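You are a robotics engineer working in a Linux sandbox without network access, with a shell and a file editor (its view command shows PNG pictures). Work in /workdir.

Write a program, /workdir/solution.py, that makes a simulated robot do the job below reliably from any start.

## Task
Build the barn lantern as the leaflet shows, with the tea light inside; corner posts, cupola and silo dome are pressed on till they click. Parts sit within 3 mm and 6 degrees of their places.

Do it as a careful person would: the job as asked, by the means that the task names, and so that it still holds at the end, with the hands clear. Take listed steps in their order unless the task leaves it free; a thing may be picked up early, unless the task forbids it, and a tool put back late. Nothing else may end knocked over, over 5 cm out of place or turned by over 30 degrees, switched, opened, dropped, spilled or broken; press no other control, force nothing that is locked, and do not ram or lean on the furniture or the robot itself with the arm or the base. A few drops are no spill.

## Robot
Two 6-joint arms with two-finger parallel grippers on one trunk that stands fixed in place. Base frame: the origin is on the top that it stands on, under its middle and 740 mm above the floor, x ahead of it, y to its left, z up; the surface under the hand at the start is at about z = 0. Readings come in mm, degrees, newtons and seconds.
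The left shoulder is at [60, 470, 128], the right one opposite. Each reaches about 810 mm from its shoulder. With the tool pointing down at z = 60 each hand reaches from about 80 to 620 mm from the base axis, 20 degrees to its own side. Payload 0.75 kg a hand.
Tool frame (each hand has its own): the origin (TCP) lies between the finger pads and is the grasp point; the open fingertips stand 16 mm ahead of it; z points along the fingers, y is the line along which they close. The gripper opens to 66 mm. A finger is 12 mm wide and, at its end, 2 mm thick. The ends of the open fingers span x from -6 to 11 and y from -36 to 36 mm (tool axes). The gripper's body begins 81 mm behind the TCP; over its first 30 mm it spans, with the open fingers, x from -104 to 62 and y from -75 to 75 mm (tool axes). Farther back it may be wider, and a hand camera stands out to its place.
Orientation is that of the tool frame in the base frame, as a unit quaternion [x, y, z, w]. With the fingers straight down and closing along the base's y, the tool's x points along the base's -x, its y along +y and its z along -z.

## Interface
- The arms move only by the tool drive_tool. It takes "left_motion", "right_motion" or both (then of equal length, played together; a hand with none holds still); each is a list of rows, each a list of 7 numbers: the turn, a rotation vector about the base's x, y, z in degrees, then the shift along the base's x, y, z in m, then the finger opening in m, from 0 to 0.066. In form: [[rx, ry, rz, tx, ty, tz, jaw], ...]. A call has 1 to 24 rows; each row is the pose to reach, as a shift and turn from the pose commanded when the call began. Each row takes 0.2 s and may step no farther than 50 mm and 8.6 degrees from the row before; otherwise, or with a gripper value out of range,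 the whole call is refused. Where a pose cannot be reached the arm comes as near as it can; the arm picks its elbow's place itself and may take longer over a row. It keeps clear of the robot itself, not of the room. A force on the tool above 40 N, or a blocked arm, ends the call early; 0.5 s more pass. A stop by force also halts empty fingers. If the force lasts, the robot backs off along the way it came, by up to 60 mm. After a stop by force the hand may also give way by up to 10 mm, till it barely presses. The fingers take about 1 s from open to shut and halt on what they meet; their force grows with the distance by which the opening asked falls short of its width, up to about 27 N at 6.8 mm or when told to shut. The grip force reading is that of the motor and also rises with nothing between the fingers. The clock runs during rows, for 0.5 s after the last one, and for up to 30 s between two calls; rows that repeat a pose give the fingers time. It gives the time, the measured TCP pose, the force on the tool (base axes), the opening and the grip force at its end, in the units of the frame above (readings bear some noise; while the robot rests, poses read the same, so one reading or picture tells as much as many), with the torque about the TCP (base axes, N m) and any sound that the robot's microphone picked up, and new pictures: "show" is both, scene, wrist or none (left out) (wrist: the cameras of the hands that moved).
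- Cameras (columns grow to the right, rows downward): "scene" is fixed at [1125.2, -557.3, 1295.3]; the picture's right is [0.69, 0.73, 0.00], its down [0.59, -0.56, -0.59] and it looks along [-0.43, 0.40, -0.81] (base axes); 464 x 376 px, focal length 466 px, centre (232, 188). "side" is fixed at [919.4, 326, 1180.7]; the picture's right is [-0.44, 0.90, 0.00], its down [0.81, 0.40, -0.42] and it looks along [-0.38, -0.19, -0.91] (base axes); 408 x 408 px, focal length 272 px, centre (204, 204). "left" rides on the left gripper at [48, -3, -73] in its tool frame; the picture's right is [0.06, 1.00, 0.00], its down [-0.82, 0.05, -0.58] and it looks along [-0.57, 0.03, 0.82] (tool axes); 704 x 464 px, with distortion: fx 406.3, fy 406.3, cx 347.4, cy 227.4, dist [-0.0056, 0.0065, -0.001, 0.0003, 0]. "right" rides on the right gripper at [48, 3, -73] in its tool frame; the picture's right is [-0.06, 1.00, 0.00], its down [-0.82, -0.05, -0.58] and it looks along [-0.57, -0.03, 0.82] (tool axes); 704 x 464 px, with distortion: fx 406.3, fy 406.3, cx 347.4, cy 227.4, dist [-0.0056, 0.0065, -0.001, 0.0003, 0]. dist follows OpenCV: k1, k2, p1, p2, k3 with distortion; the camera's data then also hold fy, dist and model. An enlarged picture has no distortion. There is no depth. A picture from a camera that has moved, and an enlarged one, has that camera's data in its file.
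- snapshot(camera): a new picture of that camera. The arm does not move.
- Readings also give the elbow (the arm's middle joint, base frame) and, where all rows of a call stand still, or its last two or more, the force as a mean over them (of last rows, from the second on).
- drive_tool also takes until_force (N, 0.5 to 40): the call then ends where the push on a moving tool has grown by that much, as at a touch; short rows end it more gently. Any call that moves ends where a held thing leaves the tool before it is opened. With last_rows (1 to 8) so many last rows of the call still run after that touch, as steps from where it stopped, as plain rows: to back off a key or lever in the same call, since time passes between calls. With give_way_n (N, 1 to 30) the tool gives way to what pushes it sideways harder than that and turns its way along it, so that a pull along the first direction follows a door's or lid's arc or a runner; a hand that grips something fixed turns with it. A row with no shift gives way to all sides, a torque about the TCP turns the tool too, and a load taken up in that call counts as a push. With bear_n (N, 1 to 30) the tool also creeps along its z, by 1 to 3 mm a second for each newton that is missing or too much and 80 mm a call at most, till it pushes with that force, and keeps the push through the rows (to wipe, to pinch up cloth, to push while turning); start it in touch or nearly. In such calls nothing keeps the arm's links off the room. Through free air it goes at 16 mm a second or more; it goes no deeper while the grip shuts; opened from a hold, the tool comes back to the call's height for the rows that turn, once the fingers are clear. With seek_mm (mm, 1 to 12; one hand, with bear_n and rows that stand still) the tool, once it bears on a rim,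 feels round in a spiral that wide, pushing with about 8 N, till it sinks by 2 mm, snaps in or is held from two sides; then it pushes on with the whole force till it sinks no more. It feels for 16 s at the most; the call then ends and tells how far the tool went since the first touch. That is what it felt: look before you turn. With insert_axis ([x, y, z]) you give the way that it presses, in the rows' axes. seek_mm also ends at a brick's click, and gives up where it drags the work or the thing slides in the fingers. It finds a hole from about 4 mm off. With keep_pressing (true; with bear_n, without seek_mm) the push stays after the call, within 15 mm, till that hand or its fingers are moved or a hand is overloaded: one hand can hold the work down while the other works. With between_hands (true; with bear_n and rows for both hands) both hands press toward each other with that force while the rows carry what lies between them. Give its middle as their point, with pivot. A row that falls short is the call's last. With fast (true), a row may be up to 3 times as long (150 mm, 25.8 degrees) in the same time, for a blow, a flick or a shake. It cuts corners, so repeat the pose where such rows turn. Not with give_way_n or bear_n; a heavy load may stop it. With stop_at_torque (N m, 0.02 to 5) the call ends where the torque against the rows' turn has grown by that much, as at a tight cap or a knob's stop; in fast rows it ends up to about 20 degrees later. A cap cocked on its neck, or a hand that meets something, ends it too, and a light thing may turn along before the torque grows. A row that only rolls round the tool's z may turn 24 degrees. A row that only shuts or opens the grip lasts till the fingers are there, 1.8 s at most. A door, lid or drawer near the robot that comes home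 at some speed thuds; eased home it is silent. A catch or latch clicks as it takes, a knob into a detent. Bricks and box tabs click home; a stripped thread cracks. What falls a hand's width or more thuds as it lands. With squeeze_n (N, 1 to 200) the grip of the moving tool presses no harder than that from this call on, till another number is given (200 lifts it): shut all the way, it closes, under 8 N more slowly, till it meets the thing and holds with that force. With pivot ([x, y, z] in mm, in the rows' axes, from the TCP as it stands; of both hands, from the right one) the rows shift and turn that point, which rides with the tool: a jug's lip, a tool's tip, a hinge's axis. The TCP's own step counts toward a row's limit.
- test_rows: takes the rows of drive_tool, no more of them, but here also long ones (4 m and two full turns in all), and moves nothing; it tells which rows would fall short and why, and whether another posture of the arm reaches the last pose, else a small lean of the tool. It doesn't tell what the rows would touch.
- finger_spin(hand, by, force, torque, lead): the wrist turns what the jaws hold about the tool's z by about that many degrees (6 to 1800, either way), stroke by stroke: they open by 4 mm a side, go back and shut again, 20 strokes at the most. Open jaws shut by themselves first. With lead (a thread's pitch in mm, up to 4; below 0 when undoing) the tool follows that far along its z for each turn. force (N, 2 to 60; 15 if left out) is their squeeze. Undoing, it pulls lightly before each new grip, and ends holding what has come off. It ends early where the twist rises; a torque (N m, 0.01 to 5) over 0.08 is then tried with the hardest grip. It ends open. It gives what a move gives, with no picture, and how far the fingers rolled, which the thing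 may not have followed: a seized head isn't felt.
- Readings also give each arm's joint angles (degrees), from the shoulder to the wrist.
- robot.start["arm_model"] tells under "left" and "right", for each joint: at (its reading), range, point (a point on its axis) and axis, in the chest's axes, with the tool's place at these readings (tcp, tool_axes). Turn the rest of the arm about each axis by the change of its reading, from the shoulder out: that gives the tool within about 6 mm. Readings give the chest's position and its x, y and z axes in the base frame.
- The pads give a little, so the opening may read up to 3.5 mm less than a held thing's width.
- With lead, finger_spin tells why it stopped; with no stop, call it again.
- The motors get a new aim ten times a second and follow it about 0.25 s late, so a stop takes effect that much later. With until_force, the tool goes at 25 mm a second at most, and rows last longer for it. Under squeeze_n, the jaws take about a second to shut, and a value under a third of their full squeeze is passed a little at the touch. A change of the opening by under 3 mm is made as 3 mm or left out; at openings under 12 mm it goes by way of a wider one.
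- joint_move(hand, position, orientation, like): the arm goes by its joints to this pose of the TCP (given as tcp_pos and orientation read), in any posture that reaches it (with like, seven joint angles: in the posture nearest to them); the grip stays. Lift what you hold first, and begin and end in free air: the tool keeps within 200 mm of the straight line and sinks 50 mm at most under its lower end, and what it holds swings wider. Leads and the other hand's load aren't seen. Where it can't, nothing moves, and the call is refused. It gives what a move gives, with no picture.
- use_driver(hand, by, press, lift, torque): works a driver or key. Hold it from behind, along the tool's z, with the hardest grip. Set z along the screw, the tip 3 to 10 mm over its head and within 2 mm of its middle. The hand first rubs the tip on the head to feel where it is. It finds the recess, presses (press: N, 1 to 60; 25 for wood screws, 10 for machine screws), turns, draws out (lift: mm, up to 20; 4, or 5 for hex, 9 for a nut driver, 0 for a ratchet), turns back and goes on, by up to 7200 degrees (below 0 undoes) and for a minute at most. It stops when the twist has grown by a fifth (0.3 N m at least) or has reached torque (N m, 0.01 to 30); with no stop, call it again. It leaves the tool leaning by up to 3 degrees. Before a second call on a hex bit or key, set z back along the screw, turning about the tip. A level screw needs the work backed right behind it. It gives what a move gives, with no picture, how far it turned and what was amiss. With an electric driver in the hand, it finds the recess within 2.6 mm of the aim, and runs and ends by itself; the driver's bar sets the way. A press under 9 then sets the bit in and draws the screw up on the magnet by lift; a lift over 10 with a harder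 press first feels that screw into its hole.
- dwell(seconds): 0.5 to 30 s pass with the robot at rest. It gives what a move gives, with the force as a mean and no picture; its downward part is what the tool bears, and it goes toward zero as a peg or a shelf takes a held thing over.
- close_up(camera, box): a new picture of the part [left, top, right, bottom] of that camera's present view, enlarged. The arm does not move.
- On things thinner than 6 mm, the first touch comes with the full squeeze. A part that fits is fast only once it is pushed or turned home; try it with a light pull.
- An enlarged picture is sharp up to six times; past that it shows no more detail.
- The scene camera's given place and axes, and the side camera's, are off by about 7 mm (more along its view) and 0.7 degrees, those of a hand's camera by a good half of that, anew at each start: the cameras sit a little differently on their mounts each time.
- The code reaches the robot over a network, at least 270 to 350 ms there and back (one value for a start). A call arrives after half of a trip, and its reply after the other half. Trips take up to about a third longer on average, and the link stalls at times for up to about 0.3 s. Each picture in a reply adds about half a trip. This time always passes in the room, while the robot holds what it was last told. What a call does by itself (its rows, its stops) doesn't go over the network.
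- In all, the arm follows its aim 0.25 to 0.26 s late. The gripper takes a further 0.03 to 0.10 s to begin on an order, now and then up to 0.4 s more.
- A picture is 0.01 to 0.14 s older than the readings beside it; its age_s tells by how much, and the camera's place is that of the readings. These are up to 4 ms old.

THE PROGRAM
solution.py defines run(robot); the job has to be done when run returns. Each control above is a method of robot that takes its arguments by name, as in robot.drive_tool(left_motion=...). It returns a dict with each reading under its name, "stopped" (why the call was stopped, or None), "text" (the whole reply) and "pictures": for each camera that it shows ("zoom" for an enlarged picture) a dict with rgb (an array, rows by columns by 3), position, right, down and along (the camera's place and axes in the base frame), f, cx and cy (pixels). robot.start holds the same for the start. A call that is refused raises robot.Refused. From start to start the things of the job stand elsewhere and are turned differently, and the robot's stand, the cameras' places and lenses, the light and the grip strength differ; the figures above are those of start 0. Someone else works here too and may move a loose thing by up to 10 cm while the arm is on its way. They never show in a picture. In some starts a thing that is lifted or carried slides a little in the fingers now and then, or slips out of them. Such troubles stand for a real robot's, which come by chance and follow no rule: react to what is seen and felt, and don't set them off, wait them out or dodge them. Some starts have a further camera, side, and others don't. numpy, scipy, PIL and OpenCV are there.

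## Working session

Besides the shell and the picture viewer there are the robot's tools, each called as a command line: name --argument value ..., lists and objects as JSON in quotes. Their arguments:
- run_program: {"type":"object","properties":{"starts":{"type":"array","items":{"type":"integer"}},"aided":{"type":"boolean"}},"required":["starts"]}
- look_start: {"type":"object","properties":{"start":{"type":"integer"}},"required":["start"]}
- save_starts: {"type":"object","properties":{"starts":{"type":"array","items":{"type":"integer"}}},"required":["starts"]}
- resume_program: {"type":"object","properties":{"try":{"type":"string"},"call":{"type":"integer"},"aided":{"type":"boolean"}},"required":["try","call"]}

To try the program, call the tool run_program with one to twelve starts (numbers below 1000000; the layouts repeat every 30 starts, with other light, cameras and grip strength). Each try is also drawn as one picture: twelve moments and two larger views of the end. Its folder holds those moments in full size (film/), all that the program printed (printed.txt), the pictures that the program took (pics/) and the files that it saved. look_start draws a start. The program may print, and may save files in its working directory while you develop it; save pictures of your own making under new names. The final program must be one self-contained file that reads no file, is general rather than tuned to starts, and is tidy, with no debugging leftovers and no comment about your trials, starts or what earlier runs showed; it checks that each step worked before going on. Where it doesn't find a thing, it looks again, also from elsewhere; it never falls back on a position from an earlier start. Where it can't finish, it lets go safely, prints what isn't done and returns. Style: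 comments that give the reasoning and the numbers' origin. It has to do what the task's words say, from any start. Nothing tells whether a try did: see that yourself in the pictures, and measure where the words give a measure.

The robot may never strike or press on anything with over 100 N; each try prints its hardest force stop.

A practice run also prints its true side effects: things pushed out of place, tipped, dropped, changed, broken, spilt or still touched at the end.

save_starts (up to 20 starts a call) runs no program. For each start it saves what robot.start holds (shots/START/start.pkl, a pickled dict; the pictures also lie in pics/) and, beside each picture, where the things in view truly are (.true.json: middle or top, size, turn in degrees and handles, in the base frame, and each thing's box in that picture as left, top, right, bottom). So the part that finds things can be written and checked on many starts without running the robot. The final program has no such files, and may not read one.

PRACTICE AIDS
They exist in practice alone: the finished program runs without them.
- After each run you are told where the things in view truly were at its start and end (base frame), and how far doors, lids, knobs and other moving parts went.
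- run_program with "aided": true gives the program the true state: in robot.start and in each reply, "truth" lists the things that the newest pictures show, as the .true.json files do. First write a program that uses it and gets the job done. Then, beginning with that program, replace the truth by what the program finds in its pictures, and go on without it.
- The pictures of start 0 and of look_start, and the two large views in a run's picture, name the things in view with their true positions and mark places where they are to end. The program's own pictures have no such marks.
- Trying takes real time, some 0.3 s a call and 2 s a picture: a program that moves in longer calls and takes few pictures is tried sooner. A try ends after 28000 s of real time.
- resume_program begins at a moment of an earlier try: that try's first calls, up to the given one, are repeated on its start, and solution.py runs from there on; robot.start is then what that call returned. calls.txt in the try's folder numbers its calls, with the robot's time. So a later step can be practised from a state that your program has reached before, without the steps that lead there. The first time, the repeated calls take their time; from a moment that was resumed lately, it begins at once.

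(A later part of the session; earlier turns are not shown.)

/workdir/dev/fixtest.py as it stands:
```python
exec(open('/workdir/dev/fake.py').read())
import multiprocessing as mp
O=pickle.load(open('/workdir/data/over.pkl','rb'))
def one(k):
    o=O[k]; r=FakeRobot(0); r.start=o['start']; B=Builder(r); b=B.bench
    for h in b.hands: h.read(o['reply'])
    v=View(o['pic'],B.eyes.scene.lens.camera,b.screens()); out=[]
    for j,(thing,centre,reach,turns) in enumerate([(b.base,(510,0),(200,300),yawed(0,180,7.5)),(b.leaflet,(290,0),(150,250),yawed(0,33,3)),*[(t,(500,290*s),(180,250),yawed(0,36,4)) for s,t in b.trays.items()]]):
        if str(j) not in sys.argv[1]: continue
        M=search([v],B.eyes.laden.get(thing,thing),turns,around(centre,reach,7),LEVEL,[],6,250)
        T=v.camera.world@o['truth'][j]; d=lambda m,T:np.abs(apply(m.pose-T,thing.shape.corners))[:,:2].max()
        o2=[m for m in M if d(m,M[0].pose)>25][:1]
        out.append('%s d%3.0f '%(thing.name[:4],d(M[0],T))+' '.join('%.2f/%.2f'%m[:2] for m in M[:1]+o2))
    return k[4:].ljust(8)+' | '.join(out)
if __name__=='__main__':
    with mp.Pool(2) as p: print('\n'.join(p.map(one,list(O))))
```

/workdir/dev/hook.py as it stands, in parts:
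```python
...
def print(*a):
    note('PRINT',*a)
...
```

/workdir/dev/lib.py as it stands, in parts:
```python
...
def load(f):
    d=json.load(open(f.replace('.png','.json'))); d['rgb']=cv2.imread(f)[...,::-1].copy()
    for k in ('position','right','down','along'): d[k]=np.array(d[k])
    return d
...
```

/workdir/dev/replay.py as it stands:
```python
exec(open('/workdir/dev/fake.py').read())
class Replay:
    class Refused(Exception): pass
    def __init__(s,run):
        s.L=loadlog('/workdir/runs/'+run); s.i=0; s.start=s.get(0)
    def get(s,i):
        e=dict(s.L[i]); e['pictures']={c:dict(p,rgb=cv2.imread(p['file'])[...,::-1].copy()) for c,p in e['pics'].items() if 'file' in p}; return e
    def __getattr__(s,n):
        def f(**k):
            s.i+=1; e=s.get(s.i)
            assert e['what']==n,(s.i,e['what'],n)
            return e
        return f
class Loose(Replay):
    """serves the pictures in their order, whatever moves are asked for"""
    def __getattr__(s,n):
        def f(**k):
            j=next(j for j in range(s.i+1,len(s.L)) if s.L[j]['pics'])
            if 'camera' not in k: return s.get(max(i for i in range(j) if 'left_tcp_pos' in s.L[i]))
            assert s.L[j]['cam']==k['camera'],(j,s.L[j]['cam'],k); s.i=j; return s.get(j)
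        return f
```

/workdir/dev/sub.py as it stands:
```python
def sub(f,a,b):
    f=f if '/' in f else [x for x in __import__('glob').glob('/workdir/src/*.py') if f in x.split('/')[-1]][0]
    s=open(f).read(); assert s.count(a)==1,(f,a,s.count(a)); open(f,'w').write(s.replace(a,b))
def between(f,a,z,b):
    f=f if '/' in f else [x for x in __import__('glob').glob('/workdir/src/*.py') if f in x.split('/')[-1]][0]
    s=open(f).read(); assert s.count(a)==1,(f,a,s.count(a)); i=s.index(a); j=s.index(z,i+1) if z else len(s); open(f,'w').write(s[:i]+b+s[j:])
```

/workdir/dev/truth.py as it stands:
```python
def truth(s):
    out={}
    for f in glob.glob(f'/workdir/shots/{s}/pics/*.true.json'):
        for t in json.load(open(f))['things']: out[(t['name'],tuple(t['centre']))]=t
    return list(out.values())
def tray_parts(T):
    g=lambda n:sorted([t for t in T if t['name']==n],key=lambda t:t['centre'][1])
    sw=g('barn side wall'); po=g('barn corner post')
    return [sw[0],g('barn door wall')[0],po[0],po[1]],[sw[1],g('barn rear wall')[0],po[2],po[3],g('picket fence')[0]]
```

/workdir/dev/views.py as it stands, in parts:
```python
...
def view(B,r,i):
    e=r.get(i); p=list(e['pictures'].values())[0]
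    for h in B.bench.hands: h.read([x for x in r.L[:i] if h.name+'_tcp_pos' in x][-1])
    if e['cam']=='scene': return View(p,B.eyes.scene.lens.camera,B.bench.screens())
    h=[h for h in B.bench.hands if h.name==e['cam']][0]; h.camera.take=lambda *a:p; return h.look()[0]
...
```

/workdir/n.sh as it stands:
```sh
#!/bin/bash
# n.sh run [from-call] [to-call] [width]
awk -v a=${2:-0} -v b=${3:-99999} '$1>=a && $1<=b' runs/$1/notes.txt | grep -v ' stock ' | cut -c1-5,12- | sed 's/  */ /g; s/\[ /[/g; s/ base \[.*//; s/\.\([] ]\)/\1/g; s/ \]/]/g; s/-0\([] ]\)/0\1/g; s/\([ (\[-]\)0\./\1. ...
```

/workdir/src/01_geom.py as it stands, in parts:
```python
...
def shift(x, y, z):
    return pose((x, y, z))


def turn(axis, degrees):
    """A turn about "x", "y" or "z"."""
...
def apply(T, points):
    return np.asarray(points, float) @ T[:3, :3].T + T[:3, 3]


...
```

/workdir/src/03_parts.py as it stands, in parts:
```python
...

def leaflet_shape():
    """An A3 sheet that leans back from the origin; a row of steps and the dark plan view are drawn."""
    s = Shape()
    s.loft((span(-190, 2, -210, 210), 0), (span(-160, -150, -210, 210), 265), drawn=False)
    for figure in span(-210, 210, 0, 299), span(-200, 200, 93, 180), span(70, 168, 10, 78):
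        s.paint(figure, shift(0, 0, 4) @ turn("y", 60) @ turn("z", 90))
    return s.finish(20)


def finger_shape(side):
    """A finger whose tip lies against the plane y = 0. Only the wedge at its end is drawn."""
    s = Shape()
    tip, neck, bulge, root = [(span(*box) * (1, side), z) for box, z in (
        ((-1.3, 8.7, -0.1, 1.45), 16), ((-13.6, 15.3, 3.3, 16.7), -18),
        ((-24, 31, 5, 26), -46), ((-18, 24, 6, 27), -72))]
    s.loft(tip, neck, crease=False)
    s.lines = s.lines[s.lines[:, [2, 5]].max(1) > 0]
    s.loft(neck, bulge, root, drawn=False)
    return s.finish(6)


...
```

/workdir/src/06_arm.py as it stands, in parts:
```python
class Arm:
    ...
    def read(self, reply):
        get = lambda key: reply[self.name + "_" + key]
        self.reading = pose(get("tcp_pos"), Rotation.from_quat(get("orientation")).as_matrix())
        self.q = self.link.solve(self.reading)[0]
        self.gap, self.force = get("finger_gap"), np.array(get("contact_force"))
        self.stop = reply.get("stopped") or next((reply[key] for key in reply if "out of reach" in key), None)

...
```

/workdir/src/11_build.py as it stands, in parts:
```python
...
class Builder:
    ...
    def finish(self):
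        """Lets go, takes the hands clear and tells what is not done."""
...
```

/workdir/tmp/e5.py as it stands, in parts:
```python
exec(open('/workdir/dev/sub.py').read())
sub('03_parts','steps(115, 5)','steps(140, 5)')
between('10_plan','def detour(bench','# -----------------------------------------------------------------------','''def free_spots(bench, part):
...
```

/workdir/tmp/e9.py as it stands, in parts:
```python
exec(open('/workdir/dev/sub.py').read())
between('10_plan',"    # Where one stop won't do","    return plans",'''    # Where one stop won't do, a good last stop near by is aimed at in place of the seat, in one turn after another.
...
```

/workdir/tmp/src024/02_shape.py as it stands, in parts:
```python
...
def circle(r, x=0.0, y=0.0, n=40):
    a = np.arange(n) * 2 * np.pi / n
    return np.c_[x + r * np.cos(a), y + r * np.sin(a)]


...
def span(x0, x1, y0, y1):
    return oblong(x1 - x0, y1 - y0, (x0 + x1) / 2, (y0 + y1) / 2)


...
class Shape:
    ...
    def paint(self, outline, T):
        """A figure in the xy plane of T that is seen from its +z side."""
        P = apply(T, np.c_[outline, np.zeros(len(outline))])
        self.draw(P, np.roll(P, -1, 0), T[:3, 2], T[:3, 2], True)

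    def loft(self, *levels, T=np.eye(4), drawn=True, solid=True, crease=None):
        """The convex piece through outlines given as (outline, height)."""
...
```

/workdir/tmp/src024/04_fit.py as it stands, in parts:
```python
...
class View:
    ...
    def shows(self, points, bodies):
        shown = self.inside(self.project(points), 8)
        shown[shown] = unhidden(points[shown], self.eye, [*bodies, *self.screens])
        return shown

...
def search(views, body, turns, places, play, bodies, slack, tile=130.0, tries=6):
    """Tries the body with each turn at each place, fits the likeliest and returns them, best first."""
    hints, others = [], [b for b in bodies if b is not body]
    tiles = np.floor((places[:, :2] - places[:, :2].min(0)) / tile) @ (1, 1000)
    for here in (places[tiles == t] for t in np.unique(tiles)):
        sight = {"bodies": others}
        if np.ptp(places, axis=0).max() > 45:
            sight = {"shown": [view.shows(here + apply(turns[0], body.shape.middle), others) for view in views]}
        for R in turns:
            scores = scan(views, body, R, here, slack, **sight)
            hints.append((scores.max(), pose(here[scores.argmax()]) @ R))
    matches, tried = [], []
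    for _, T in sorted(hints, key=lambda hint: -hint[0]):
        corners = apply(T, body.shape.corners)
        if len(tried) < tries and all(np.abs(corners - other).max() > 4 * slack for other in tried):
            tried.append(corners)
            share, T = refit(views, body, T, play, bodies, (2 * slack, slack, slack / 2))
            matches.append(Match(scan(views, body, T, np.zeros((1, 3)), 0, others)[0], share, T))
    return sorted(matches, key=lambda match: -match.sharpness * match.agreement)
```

```bash
cd /workdir && cat dev/fake.py | head -40; cat dev/views.py; ls shots | head -50; export OMP_NUM_THREADS=1; python3 - <<'E'
import pickle,cv2,numpy as np
O=pickle.load(open('data/over.pkl','rb'))
print(list(O))
ims=[]
for k in ['024_start38','024_start40','024_start42','023_start3']:
    ims.append(cv2.resize(np.asarray(O[k]['pic']['rgb'])[:,:,::-1],None,fx=1.6,fy=1.6,interpolation=cv2.INTER_CUBIC))
cv2.imwrite('tmp/v.png',np.vstack([np.hstack(ims[:2]),np.hstack(ims[2:])]))
E
```

```text
exec(open('/workdir/dev/lib.py').read()); exec(open('/workdir/dev/truth.py').read())
NAMES={'barn rear wall':'rear wall','led tea light':'tea light','barn silo':'silo','barn door wall':'door wall','barn cupola':'cupola','picket fence':'fence','fish weather vane':'vane','barn side wall':'side wall','silo dome':'dome','barn corner post':'post','barn roof':'roof'}
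class FakeRobot:
    Refused=ValueError
    def __init__(s,n): s.start=pickle.load(open(f'/workdir/shots/{n}/start.pkl','rb'))
def fake_bench(n,seed=0):
    rng=np.random.default_rng(seed*100+n); r=FakeRobot(n); b=Bench(r); T=truth(n)
    for h in b.hands: h.q=h.rest.copy(); h.frame.local=h.tool
    t=[t for t in T if 'base' in t['name']][0]; b.base.local=flat(*t['centre'][:2],0,t['yaw']); b.base.known=True
    for side,ts in zip((-1,1),tray_parts(T)):
        w=ts[0]; b.trays[side].local=flat(*w['centre'][:2],FELT,w['yaw'])@inv(tray_layout(side)[0][1]); b.trays[side].known=True
    for t in T:
        if t['name'] in NAMES:
            p=[p for p in b.parts if p.name==NAMES[t['name']] and not p.known][0]; p.known=True
            R=turn('z',t['yaw']+180*(p.name=='vane'))
            if t['tilt']>2: R=turn('z',rng.uniform(0,360))@turn('x' if p.name=='vane' else 'y',t['tilt']) if p.name!='roof' else R
            p.local=pose(t['centre'])@R@pose(-p.shape.middle)
    p=r.start['pictures']['scene']; v=View(p,Frame(camera_pose(p))); fl=[15,15,.01,.01,.01,5]
    e=search([v],b.base,[turn('z',yaw_of(b.base.local))],b.base.local[:3,3]+lattice(steps(60,6),steps(60,6),[0]),fl,[],6)[0][2][:3,3]-b.base.local[:3,3]
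    b.leaflet.local=pose(-e)@search([v],b.leaflet,[turn('z',y) for y in steps(30,3)],lattice(290+steps(130,7),steps(220,7),[0]),fl,[],6,250)[0][2]; b.leaflet.known=True
    for name in os.environ.get('LIE','').split(','):
      for p in b.loose(name or '-'):
        home=p.middle
        for _ in range(300 if p.known else 0):
            c=home+rng.normal(0,12,3); c[2]=b.ground(c[None])[0]
            p.local=pose(c)@resting(p.shape,turn('z',rng.uniform(0,360))@p.kind.rests[rng.integers(1,len(p.kind.rests))])
            if separation([p],[t for t in b.things() if t is not p and t not in b.flats()])>3 and separation([p],b.flats())>-.5 and np.ptp(b.ground(apply(p.world,p.shape.corners)))==0: break
    return b
def plan_view(b,extra=(),s=.5):
    im=np.full((int(800*s),int(1300*s),3),255,'u1')
    for bodies,col in ((b.things(),(0,0,0)),(extra,(0,0,255))):
        for t in bodies:
            for p in t.shape.pieces:
                P=apply(t.world,p); cv2.polylines(im,[cv2.convexHull((np.c_[650-P[:,1],780-P[:,0]]*s*8).astype(np.int32))],1,col,1,cv2.LINE_AA,3)
    return im
# B,r=at(run,call): bench as at the last STEP before the call; view(B,r,i): the View of log entry i
exec(open('/workdir/dev/replay.py').read())
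_h=open('/workdir/dev/hook.py').read(); exec(_h[_h.index('def restore'):_h.index('def b_fill')])
def at(run,call=0):
    r=Replay(run); B=Builder(r); S=pickle.load(open(f'/workdir/runs/{run}/states.pkl','rb')); S=S[max([k for k in S if k<=call] or [min(S)])]
    for d in S['hands']:
        if np.ndim(d['root'])==1: d['root']=pose(d['root'])
    restore(B,S); return B,r
def view(B,r,i):
    e=r.get(i); p=list(e['pictures'].values())[0]
    for h in B.bench.hands: h.read([x for x in r.L[:i] if h.name+'_tcp_pos' in x][-1])
    if e['cam']=='scene': return View(p,B.eyes.scene.lens.camera,B.bench.screens())
    h=[h for h in B.bench.hands if h.name==e['cam']][0]; h.camera.take=lambda *a:p; return h.look()[0]
def true_of(r,name,i=99999): return [t for e in r.L[:i] for t in (e.get('truth') or []) if name in t['name']][-1]
0
1
10
11
12
13
14
15
16
17
18
19
2
3
4
5
6
7
8
9
['021_start1', '021_start13', '021_start14', '021_start15', '021_start16', '021_start19', '021_start4', '021_start6', '022_start13', '022_start14', '022_start16', '022_start19', '022_start4', '022_start6', '023_start11', '023_start17', '023_start18', '023_start3', '023_start30', '023_start35', '023_start37', '023_start9', '024_start32', '024_start33', '024_start36', '024_start38', '024_start40', '024_start42', '024_start46']
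```

View /workdir/tmp/v.png

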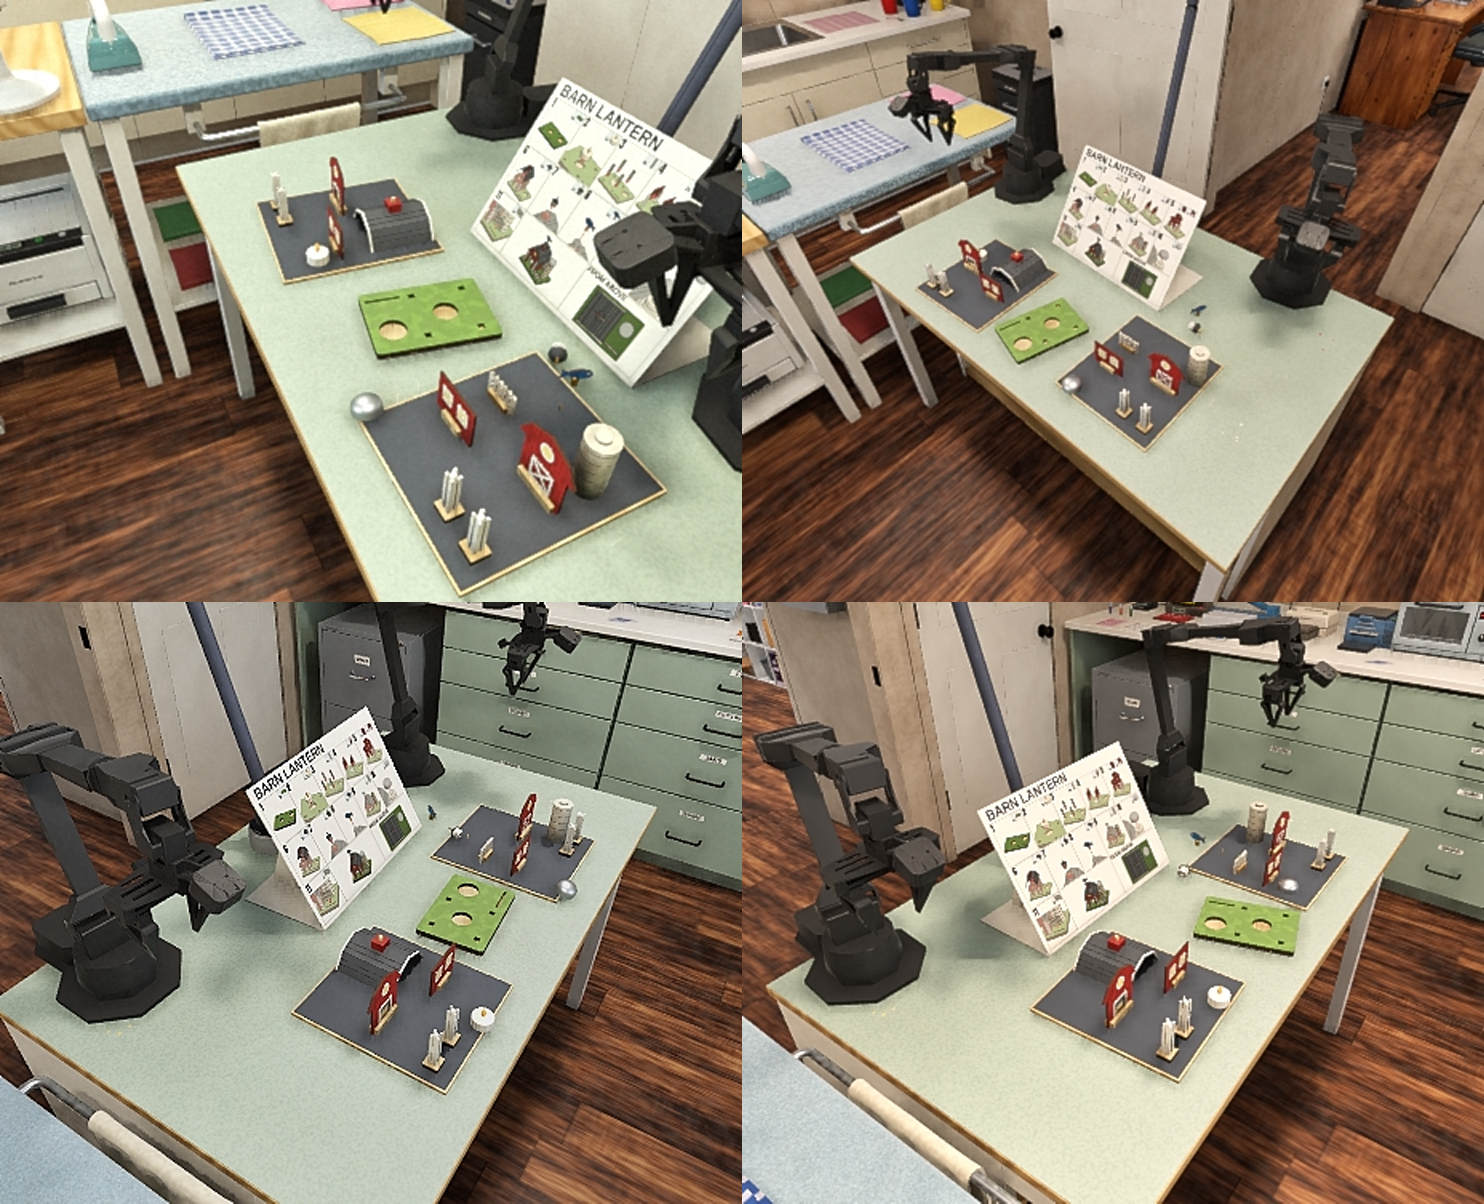

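```bash
cd /workdir && export OMP_NUM_THREADS=1; cat dev/lib.py; python3 - <<'E'
exec(open('dev/sub.py').read())
sub('04_fit','''            sight = {"shown": [view.shows(here + apply(turns[0], body.shape.middle), others) for view in views]}
''','''            big = body.shape.radius > 100  # then enough of it shows even if its middle is hidden
            sight = {"shown": [view.shows(here + apply(turns[0], body.shape.middle), others) | big for view in views]}
''')
E
time python3 dev/fixtest.py 1 | tail -12
```

```text
import glob,sys,pickle,json,os,time
for _f in sorted(glob.glob('/workdir/src/*.py')): exec(compile(open(_f).read(),_f,'exec'),globals())
np.set_printoptions(precision=2,suppress=True,linewidth=200)
def angle_between(a,b): return np.degrees(np.arccos(np.clip(unit(a)@unit(b),-1,1)))
def load(f):
    d=json.load(open(f.replace('.png','.json'))); d['rgb']=cv2.imread(f)[...,::-1].copy()
    for k in ('position','right','down','along'): d[k]=np.array(d[k])
    return d
def loadlog(run):
    """log entries with their pictures"""
    L=pickle.load(open(run+'/log.pkl','rb'))
    files=sorted(glob.glob(run+'/pics/*.png')); js=[(f,json.load(open(f.replace('.png','.json')))) for f in files]; used=set()
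    for e in L:
        for c,p in e['pics'].items():
            for f,j in js:
                if f not in used and f.endswith(c+'.png') and np.allclose(j['position'],p['position']) and abs(j['cx']-p['cx'])<.01 and abs(j['cy']-p['cy'])<.01 and abs(j.get('age_s',0)-p.get('age_s',0))<1e-6:
                    p['file']=f; used.add(f); break
    return L
def tcp(e,h): return pose(e[h+'_tcp_pos'],Rotation.from_quat(e[h+'_orientation']).as_matrix())
def draw(view,seen,bodies=(),s=1.0,col=(0,255,255),spacing=4):
    im=cv2.resize(view.rgb[...,::-1],None,fx=s,fy=s,interpolation=cv2.INTER_CUBIC)
    for b in seen:
        P,uv,n=view.outline(b,bodies,spacing,2000)
        for u in (uv+.5)*s-.5: cv2.circle(im,tuple(int(round(a*16)) for a in u),10,col,-1,cv2.LINE_AA,4)
    return im
sys.path.insert(0,'/workdir'); from mont import mont
def plot(series,w=500,h=260,title=''):
    """series: list of (x,y,mode)"""
    im=np.full((h,w,3),255,'u1'); X=np.concatenate([np.asarray(s[0],float) for s in series]); Y=np.concatenate([np.asarray(s[1],float) for s in series])
    x0,x1,y0,y1=X.min(),X.max()+1e-9,Y.min(),Y.max()+1e-9; cols=[(200,0,0),(0,0,220),(0,150,0),(200,0,200),(0,160,200),(0,0,0)]
    for i,s in enumerate(series):
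        P=np.c_[45+(np.asarray(s[0])-x0)/(x1-x0)*(w-55),h-20-(np.asarray(s[1])-y0)/(y1-y0)*(h-35)].round().astype(int)
        if len(s)<3: cv2.polylines(im,[P],0,cols[i%6],1,cv2.LINE_AA)
        for p in P: cv2.circle(im,tuple(p.tolist()),2,cols[i%6],-1)
    for f in np.linspace(0,1,5):
        cv2.putText(im,'%.3g'%(y0+f*(y1-y0)),(0,int(h-17-f*(h-35))),0,.35,(0,0,0)); cv2.putText(im,'%.3g'%(x0+f*(x1-x0)),(int(35+f*(w-65)),h-4),0,.35,(0,0,0))
    cv2.putText(im,title,(w//2-40,11),0,.4,(0,0,0)); return im
def hulls(view,bodies,im=None,s=1.0,col=(0,255,255)):
    if im is None: im=cv2.resize(view.rgb[...,::-1],None,fx=s,fy=s,interpolation=cv2.INTER_CUBIC)
    for b in bodies:
        for p in b.shape.pieces: cv2.polylines(im,[cv2.convexHull((np.clip(view.project(apply(b.world,p)),-3000,3000)*s).astype(np.int32))],1,col,1,cv2.LINE_AA)
    return im
start3  leaf d 39 0.40/0.78 0.35/0.87
start30 leaf d  6 0.47/0.87 0.29/0.77
start35 leaf d  2 0.43/0.90 0.20/0.79
start37 leaf d  2 0.45/0.93 0.21/0.76
start9  leaf d  7 0.42/0.89 0.22/0.67
start32 leaf d  9 0.49/0.87 0.30/0.75
start33 leaf d  8 0.44/0.95 0.19/0.61
start36 leaf d  8 0.42/0.92 0.26/0.70
start38 leaf d132 0.37/0.84 0.31/0.75
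start40 leaf d  6 0.44/0.86 0.28/0.74
start42 leaf d 10 0.48/0.87 0.29/0.85
start46 leaf d 20 0.37/0.92 0.31/0.70
real	0m4.336s
user	0m7.272s
sys	0m0.243s
```

```bash
cd /workdir && export OMP_NUM_THREADS=1; python3 - <<'E'
exec(open('dev/sub.py').read())
between('03_parts','def leaflet_shape','def finger_shape','''def leaflet_shape():
    """An A3 sheet that leans back from the origin. Its grid repeats, so the dark pictures in it are drawn too."""
    s = Shape()
    s.loft((span(-190, 2, -210, 210), 0), (span(-160, -150, -210, 210), 265), drawn=False)
    for figure in (span(-210, 210, 0, 299), span(-200, 200, 94, 182), span(71, 169, 11, 79), circle(11, 152, 56),
                   [(-198, 217), (-179, 233), (-126, 220), (-142, 199)]):
        s.paint(figure, shift(0, 0, 4) @ turn("y", 60) @ turn("z", 90))
    return s.finish(20)


''')
E
time python3 dev/fixtest.py 1
```

```text
start1  leaf d  5 0.44/0.93 0.29/0.76
start13 leaf d 25 0.48/0.92 0.27/0.71
start14 leaf d  5 0.44/0.95 0.24/0.65
start15 leaf d 16 0.44/0.90 0.26/0.67
start16 leaf d 35 0.44/0.83 0.34/0.88
start19 leaf d  1 0.47/0.90 0.24/0.69
start4  leaf d  4 0.45/0.92 0.19/0.69
start6  leaf d  7 0.45/0.91 0.26/0.71
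start13 leaf d 25 0.48/0.92 0.27/0.72
start14 leaf d  5 0.44/0.95 0.24/0.64
start16 leaf d 35 0.44/0.83 0.35/0.88
start19 leaf d  1 0.47/0.90 0.24/0.68
start4  leaf d  4 0.45/0.92 0.19/0.69
start6  leaf d  7 0.45/0.91 0.26/0.71
start11 leaf d  2 0.40/0.93 0.28/0.70
start17 leaf d  9 0.46/0.94 0.25/0.72
start18 leaf d 11 0.47/0.93 0.22/0.58
start3  leaf d 44 0.39/0.79 0.35/0.85
start30 leaf d  7 0.45/0.89 0.28/0.76
start35 leaf d  2 0.43/0.91 0.19/0.76
start37 leaf d  2 0.48/0.93 0.18/0.66
start9  leaf d  8 0.43/0.89 0.20/0.68
start32 leaf d  6 0.47/0.90 0.28/0.72
start33 leaf d 10 0.39/0.92 0.13/0.56
start36 leaf d  7 0.44/0.94 0.20/0.62
start38 leaf d132 0.39/0.85 0.29/0.68
start40 leaf d  4 0.43/0.88 0.23/0.73
start42 leaf d 10 0.48/0.88 0.29/0.78
start46 leaf d 19 0.38/0.93 0.32/0.71
real	0m4.504s
user	0m7.635s
sys	0m0.216s
```

```bash
cd /workdir && export OMP_NUM_THREADS=1; python3 - <<'E'
exec(open('dev/lib.py').read())
L=pickle.load(open('runs/024_start31/log.pkl','rb'))
print(L[0]['arm_model']['right']['range'], L[0]['right_joint angles'], L[0]['right_tcp_pos'])
for e in L[1:3]: print(e['what'],np.round(e['args'].get('right_motion',[0]),3)); print(e['text'][:1500])
L=pickle.load(open('runs/024_start42/log.pkl','rb'))
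for i,e in enumerate(L):
    if 'at its end' in e.get('text',''):
        print(i,e['text'][:1200]); print(L[i-1]['left_joint angles'],L[i-1]['right_joint angles'])
E
grep -B4 -A3 "at its end" runs/024_start42/notes.txt | cut -c1-220
```

```text
[[-175.0, 175.0], [-104.0, 70.0], [0.0, 0.0], [2.0, 178.0], [-175.0, 175.0], [-105.0, 126.0], [-175.0, 175.0]] [52.5, 20.3, 0.0, 57.2, 0.1, 104.0, 52.0] [332.5, -114.7, 254.2]
drive_tool [[-0.27  0.21  0.    0.    0.    0.02  0.07]
 [-0.29  0.23  0.    0.    0.    0.05  0.07]
 [-0.37  0.28  0.   -0.   -0.    0.07  0.07]]
clock: 1.4
left_tcp_pos: [329.1, 712.9, 200.4]
left_orientation: [-0.003, 1.0, -0.009, -0.011]
left_contact_force: [-2.9, -2.2, -2.6]
left_moment: [0.1, -0.1, 0.01]
left_finger_gap: 66.0
left_grasp_force: 0.0
left_joint angles: [-42.0, 1.9, 0.0, 93.1, -0.1, 86.7, -41.8]
left_elbow: [111.9, 516.1, 426.0]
right_tcp_pos: [333.3, -114.3, 324.4]
right_orientation: [-0.004, 1.0, -0.009, -0.006]
right_contact_force: [-8.7, -11.4, -8.7]
right_moment: [0.08, 0.04, -0.03]
right_finger_gap: 66.0
right_grasp_force: 0.1
right_joint angles: [52.5, 30.9, 0.0, 24.7, 0.0, 125.6, 52.0]
right_elbow: [185.0, -307.2, 355.0]
right hand out of reach, approached as far as the arm can: row 3 (row 3: joint 5 at its end (1 is at the shoulder); short by 4.0 mm and 0.0 degrees)
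right joints allow a turn about the tool's z of: [120.0, -220.0]
chest position: [0.1, -0.1, 127.9]
chest axes: [[1.0, 0.0, 0.0], [0.0, 1.0, 0.0], [0.0, 0.0, 1.0]]
drive_tool [[ 0.3  -0.26 -0.01  0.01 -0.01  0.01  0.07]
 [ 0.3  -0.29 -0.02  0.02 -0.03  0.01  0.07]
 [ 0.29 -0.35 -0.05  0.03 -0.05  0.01  0.07]
 [ 0.28 -0.4  -0.07  0.04 -0.07  0.01  0.07]
 [ 0.26 -0.45 -0.1   0.06 -0.1   0.01  0.07]
 [ 0.23 -0.5  -0.12  0.06 -0.12  0.01  0.07]
 [ 0.26 -0.51 -0.11  0.07 -0.14  0.01  0.07]
 [ 0.17 -0.59 -0.17  0.07 -0.17  0.01  0.07]
 [ 0.13 -0.63 -0.19  0.08 -0.2   0.01  0.07]
 [ 0.08 -0.67 -0.22  0.08 -0.22  0.    0.07]
 [ 0.04 -0.71 -0.24  0.07 -0.24 -0.    0.07]
 [-0.02 -0.74 -0.27  0.07 -0.27 -0.    0.07]
 [ 0.01 -0.75 -0.27  0.06 -0.29 -0.01  0.07]
 [-0.13 -0.79 -0.32  0.06 -0.31 -0.01  0.07]
 [-0.18 -0.81 -0.35  0.05 -0.33 -0.02  0.07]
 [-0.25 -0.82 -0.38  0.04 -0.35 -0.03  0.07]
 [-0.31 -0.83 -0.4   0.03 -0.37 -0.03  0.07]
 [-0.37 -0.84 -0.43  0.01 -0.39 -0.04  0.07]
 [-0.34 -0.85 -0.44  0.   -0.4  -0.05  0.07]
 [-0.43 -0.84 -0.46 -0.   -0.4  -0.05  0.07]]
clock: 6.3
left_tcp_pos: [329.1, 712.9, 200.4]
left_orientation: [-0.003, 1.0, -0.009, -0.011]
left_contact_force: [-2.6, -2.6, -2.4]
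left_moment: [0.05, -0.08, 0.0]
left_finger_gap: 66.0
left_grasp_force: 0.0
left_joint angles: [-42.0, 1.9, 0.0, 93.1, -0.1, 86.7, -41.8]
left_elbow: [111.9, 516.1, 426.0]
right_tcp_pos: [330.5, -516.5, 277.1]
right_orientation: [0.0, 1.0, -0.004, -0.003]
right_contact_force: [8.0, -0.3, 4.5]
right_moment: [0.03, 0.11, -0.12]
right_finger_gap: 66.0
right_grasp_force: 0.0
right_joint angles: [-9.4, -15.2, 0.0, 96.8, -0.5, 98.8, -9.5]
right_elbow: [38.8, -467.0, 433.1]
right joints allow a turn about the tool's z of: [180.0, -160.0]
chest position: [0.1, -0.1, 127.9]
chest axes: [[1.0, 0.0, 0.0], [0.0, 1.0, 0.0], [0.0, 0.0, 1.0]]
1075 clock: 1938.7
left_tcp_pos: [615.3, 205.4, 32.2]
left_orientation: [0.983, -0.144, 0.056, 0.097]
left_contact_force: [21.6, -9.1, -0.9]
left_moment: [0.05, 0.1, -0.09]
left_finger_gap: 62.6
left_grasp_force: 0.0
left_joint angles: [22.5, 56.9, 0.0, 36.1, 9.4, 78.2, -175.4]
left_elbow: [321.9, 361.0, 241.9]
left hand out of reach, approached as far as the arm can: row 1 (row 1: joint 6 at its end (1 is at the shoulder); short by 6.0 mm and 1.0 degrees)
right_tcp_pos: [330.8, -517.0, 281.8]
right_orientation: [0.002, 1.0, 0.0, 0.002]
right_contact_force: [6.1, -0.6, 4.0]
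right_moment: [0.06, -0.09, 0.13]
right_finger_gap: 66.0
right_grasp_force: 0.0
right_joint angles: [-9.9, -15.3, 0.0, 96.0, 0.1, 99.1, -9.8]
right_elbow: [39.1, -466.1, 433.1]
left joints allow a turn about the tool's z of: [0.0, -350.0]
chest position: [-0.1, 0.0, 127.9]
chest axes: [[1.0, 0.0, 0.0], [0.0, 1.0, 0.0], [0.0, 0.0, 1.0]]
[22.5, 56.9, 0.0, 36.1, 9.4, 78.2, -175.4] [-9.9, -15.3, 0.0, 96.0, 0.1, 99.1, -9.8]
1051 1887.1 DONE silo [-0.6  0.3 -1.2  0.1  0.1  0. ]
1051 1887.1 STEP dome 1
1062 1914.4   gauge dome  ag 0.98 v4 t2 chg [ 0.6  0.7 -0.7  0.1  0.7 -0.9] err [-2.   4.2  0.1] tilt 19/19
1062 1914.4 CARRY dome left cost 0.89 slant 25 from [618. 208.  18.] to [368.  86. 109.] 
1075 1938.7 TEXT left hand out of reach, approached as far as the arm can: row 1 (row 1: joint 6 at its end (1 is at the shoulder); short by 6.0 mm and 1.0 degrees)
1075 1938.7 PRINT Setback: the left arm has stopped: row 1 (row 1: joint 6 at its end (1 is at the shoulder); short by 6.0 mm and 1.0 degrees).
1079 1952.8 STEP dome 1
1089 1968.3   gauge dome  ag 0.99 v4 t2 chg [ 0.3 -0.8  0.1  0.2  0.   0.7] err [-1.8  3.4  0.2] tilt 19/19
1089 1968.3 CARRY dome left cost 0.88 slant 25 from [618. 207.  18.] to [368.  86. 109.] 
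```

```bash
cd /workdir; ./n.sh 024_start38 1270 1330 200; cat dev/calls.py; python3 dev/calls.py 024_start38 1294 1306 left
```

```text
1271 sink (-.2 .3 .9) (-.3 -.1 -1.2 p1) (-.3 -.2 -1.3 p1) (-.3 -.2 -1.3 p3) (-.4 -.4 -1.4 p5) (.2 -.6 -1.4 p7) f13
1275 gauge silo ag .94 v4 t2 chg [0 -.1 -.1 -.2 0 -.3] err [.2 1.2 -.5] tilt 0/0 seat [0 -.1 -1.4 -.2 -.3 0]
1282 gauge silo ag .94 v4 t2 chg [-.4 -.1 .1 -.1 .4 .6] err [-.1 .8 -.3] tilt 0/0 seat [-.7 -.1 -1.2 -.2 .1 0]
1282 DONE silo [-.7 -.1 -1.2 -.2 .1 0]
1282 STEP dome 1
1294 gauge dome ag .80 v4 t6 chg [-.3 -.7 1.6 10.1 2.1 2.5] err [-.5 2.3 -.4] tilt 12/16
1294 CARRY dome left cost .11 slant 5 from [576 301 17] to [419 123 109] 
1302 picked dome gap 43.70 off [-.3 -.3 1.6]
1304 STOP stopped in row 15 (left hand): the held thing left the tool; the commanded pose is now the measured one
1305 PRINT Setback: the dome has slipped out of the left hand.
1307 STEP dome 1
1309 SEEK dome
1320 locate dome .93 [557 265 11] err [-.1 .6 -.5] tilt 167/168
1326 gauge dome ag .98 v4 t2 chg [-.1 .2 1 -.1 3.1 2.3] err [-.2 .8 .5] tilt 167/168
import sys
exec(open('/workdir/dev/views.py').read())
run_,a,z,hn=sys.argv[1],int(sys.argv[2]),int(sys.argv[3]),sys.argv[4]
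B,r=at(run_,a); h=[h for h in B.bench.hands if h.name==hn][0]
for i in range(a,z+1):
    e=r.L[i]
    if hn+'_tcp_pos' in e and not e['cam']:
        h.read(e); rows=e['args'].get(hn+'_motion')
        near=sorted((round(separation([b],[t],15),1),n,getattr(t,'name','table')) for b,n in zip(h.bodies(),'f f palm fore upper'.split()) for t in B.bench.obstacles())[:3]
        print(i,len(rows) if rows else e['what'],apply(h.tool,PAD).round(1),'q',h.q.round(1),'f',h.force,'gap',h.gap,*['%s/%s %.1f'%(n,t,d) for d,n,t in near])
1295 1 [571.7 355.7  72.2] q [  2.7  48.   53.3 -41.3  94.3  15.6] f [-13.3  -0.6  -0.4] gap 62.7 f/base 15.0 f/base 15.0 f/cupola 15.0
1296 24 [574.8 299.1  51.9] q [ -19.3   46.7   48.4    2.9   89.5 -122.9] f [-14.4   5.7  -1.3] gap 62.7 f/base 15.0 f/base 15.0 f/cupola 15.0
1297 2 [575.5 297.5  51.1] q [ -20.3   46.8   48.4    5.    89.3 -129.8] f [ 8.6 -2.2 -1.6] gap 62.7 f/base 15.0 f/base 15.0 f/cupola 15.0
1300 6 [575.5 299.5  31.3] q [ -20.1   46.9   52.     5.1   85.2 -129.9] f [ 0.8 -1.4  3.4] gap 62.7 f/dome 10.1 f/dome 11.6 f/base 15.0
1301 6 [575.3 301.6  11.4] q [ -19.9   47.6   54.6    5.1   81.8 -130. ] f [ 1.9 -1.3  3.2] gap 62.7 f/table 7.4 f/table 7.4 f/tray 8.1
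1302 1 [575.3 303.    9.2] q [ -19.9   47.6   55.     5.3   81.5 -130.3] f [10.4 -3.5  5.9] gap 43.7 f/dome -0.6 f/dome -0.3 f/tray 2.8
1303 6 [575.3 303.5  29.8] q [ -19.9   46.3   53.4    5.5   84.2 -130.1] f [-0.6  0.4 -5.1] gap 43.7 f/dome 5.5 f/dome 5.5 f/base 15.0
1304 24 [550.7 250.   84.5] q [-25.9  40.7  53.    5.1  86.7 -84.2] f [-4.3  1.5 -1.2] gap 0.0 f/base 15.0 f/base 15.0 f/cupola 15.0
1305 6 [550.7 250.   84.4] q [-25.9  40.6  53.2   5.   86.6 -84.1] f [-2.9  1.2 -0.4] gap 0.0 f/base 15.0 f/base 15.0 f/cupola 15.0
1306 19 [326.6 518.4 265. ] q [  9.8 -15.3  96.8   0.2  98.4   9.7] f [6.9 0.5 4.3] gap 0.0 f/base 15.0 f/base 15.0 f/cupola 15.0
```

```bash
cd /workdir && grep -n "out of reach" runs/024_start40/notes.txt | cut -c1-150; n=$(grep "out of reach" runs/024_start40/notes.txt | head -1 | awk '{print $1}'); ./n.sh 024_start40 $((n-110)) $((n+130)) 210
```

```text
117: 695 1220.9 PRINT Setback: the seat of the door wall has got out of reach.
119: 706 1253.7 PRINT Setback: the seat of the door wall has got out of reach.
 587 gauge side wall ag .93 v4 t2 chg [-.3 -.2 .2 0 .2 0] err [-2.2 1.2 -.9] tilt 1/0 seat [-.4 1.1 -.2 .6 .1 0]
 587 DONE side wall [-.4 1.1 -.2 .6 .1 0]
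 587 STEP side wall 1
 597 gauge side wall ag .98 v4 t2 chg [-.1 -1.1 0 .1 -.2 0] err [-1.2 1.3 0] tilt 0/0
 597 CARRY side wall right cost .16 slant 10 from [542 -174 40] to [397 -22 46] 
 611 picked side wall gap 3.00 off [.2 -.2 2]
 627 gauge side wall ag .94 v6 t2 chg [.9 .2 -1.7 -.1 .2 0] err [-1.9 1.5 .2] tilt 0/0 seat [-.3 .3 78.9 -.1 .4 .1]
 632 gauge side wall ag .93 v4 t2 chg [0 0 -.1 .2 0 0] err [-1.5 1.4 .1] tilt 0/0 seat [-.4 .3 65.8 -.1 .1 0]
 637 sink (-.2 -.8 66.4) (-1.0 -.1 64.5) (-.3 .0 62.1) (.4 -.7 58.6) f5
 651 sink (.4 -.7 58.6) (-1.3 -.8 51.9 p1) ..9. (-1.2 -1.1 .4 p3) (-1.0 -.8 .3 p3) (-.9 -.8 .3 p5) (-.8 -.9 .3 p7) f10
 655 gauge side wall ag .91 v4 t2 chg [0 -.1 .2 .5 -.2 .2] err [-2.2 1.4 -.9] tilt 0/0 seat [-.1 -.9 -.2 -.4 -.1 -.1]
 662 gauge side wall ag .92 v4 t2 chg [0 -.7 -.3 -.4 .3 .2] err [-2.4 1.6 -.8] tilt 0/0 seat [.1 -.1 -.1 0 -.2 0]
 662 DONE side wall [.1 -.1 -.1 0 -.2 0]
 662 STEP rear wall 2
 674 gauge door wall ag .97 v4 t2 chg [.1 -.6 -.1 .1 0 -.1] err [-.2 2.4 -.2] tilt 0/0
 674 CARRY door wall right cost 1.17 slant 25 from [488 -295 60] to [448 11 66] 
 681 picked door wall gap 3.00 off [.9 -.6 .5]
 695 gauge door wall ag .91 v6 t7 chg [-3.5 .3 8.1 1.1 3 0] err [-1.2 1.6 -.3] tilt 3/3 seat [5 .8 68.5 .8 -3 .7]
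 695 PRINT Setback: the seat of the door wall has got out of reach.
 706 base at [407 46 7] 81 chg [-.1 -.1 0 0 0 .1] err [-1.6 2.1 .1] tilt 0/0
 706 PRINT Setback: the seat of the door wall has got out of reach.
 716 gauge door wall ag .88 v6 t2 chg [.5 -.7 .1 .1 -.1 0] err [-1 1.2 .1] tilt 0/0 seat [-3.5 .1 25.3 -.2 .3 .1]
 721 gauge door wall ag .88 v4 t2 chg [0 .1 0 0 -.1 0] err [-.8 1.8 -.4] tilt 0/0 seat [-.6 .2 15.8 -.3 0 -.1]
 730 sink (.6 .4 15.7) (1.1 1.0 14.1) (-.2 -.1 12.3) (-.5 -.3 10.3) (-.9 -.3 8.2) (-1.1 -.4 6.3) f4
 735 sink (-1.1 -.4 6.3) (-.8 -.4 4.6) (-.8 -.4 2.1) (-.6 -.3 .6) (-.1 -.4 .5) (-.0 -.5 .5 p1) f6
 739 gauge door wall ag .90 v4 t2 chg [-.1 0 -.1 -.4 .1 -.1] err [-1.4 2 .3] tilt 0/0 seat [-.6 .4 .4 .3 .1 0]
 742 STEP rear wall 2
 754 gauge door wall ag .98 v4 t2 chg [.1 .5 -.3 .2 .1 -.2] err [-.8 2.5 -.1] tilt 0/0
 754 CARRY door wall right cost 1.20 slant 25 from [488 -294 60] to [449 11 66] 
 762 picked door wall gap 3.00 off [1 .8 .2]
 776 gauge door wall ag .92 v6 t2 chg [-.8 .2 -.2 -.1 .2 .2] err [-1.6 2.1 .2] tilt 1/1 seat [1.6 -1.3 82.9 -.6 -1 .1]
 781 gauge door wall ag .91 v4 t2 chg [0 .1 .1 .1 .2 -.1] err [-1.3 2 -.5] tilt 1/1 seat [-3.3 0 63.3 .2 .5 .2]
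 790 sink (-.8 .3 67.3) (-.4 -.6 64.8) (-.8 -2.3 61.3) (1.5 1.9 62.7) (-.3 -.7 60.8) (-1.0 -.6 58.8) f5
 804 sink (-1.0 -.6 58.8) (-.9 -.6 51.3 p1) ..9. (.1 -.4 .3 p1) (-.4 -.2 .3 p3) (-.1 -.2 .2 p5) (-.1 .0 .2 p7) f6
 808 gauge door wall ag .91 v4 t2 chg [-.3 .2 .2 .2 -.5 -.1] err [-1.8 2.3 -1.1] tilt 0/0 seat [-.2 -.2 -.4 0 .1 .1]
 815 gauge door wall ag .91 v4 t2 chg [.3 .2 -.2 -.2 .2 -.2] err [-1.9 2.2 -1] tilt 0/0 seat [-.2 -.2 -.3 .1 .1 .1]
 815 DONE door wall [-.2 -.2 -.3 .1 .1 .1]
 815 STEP rear wall 1
```

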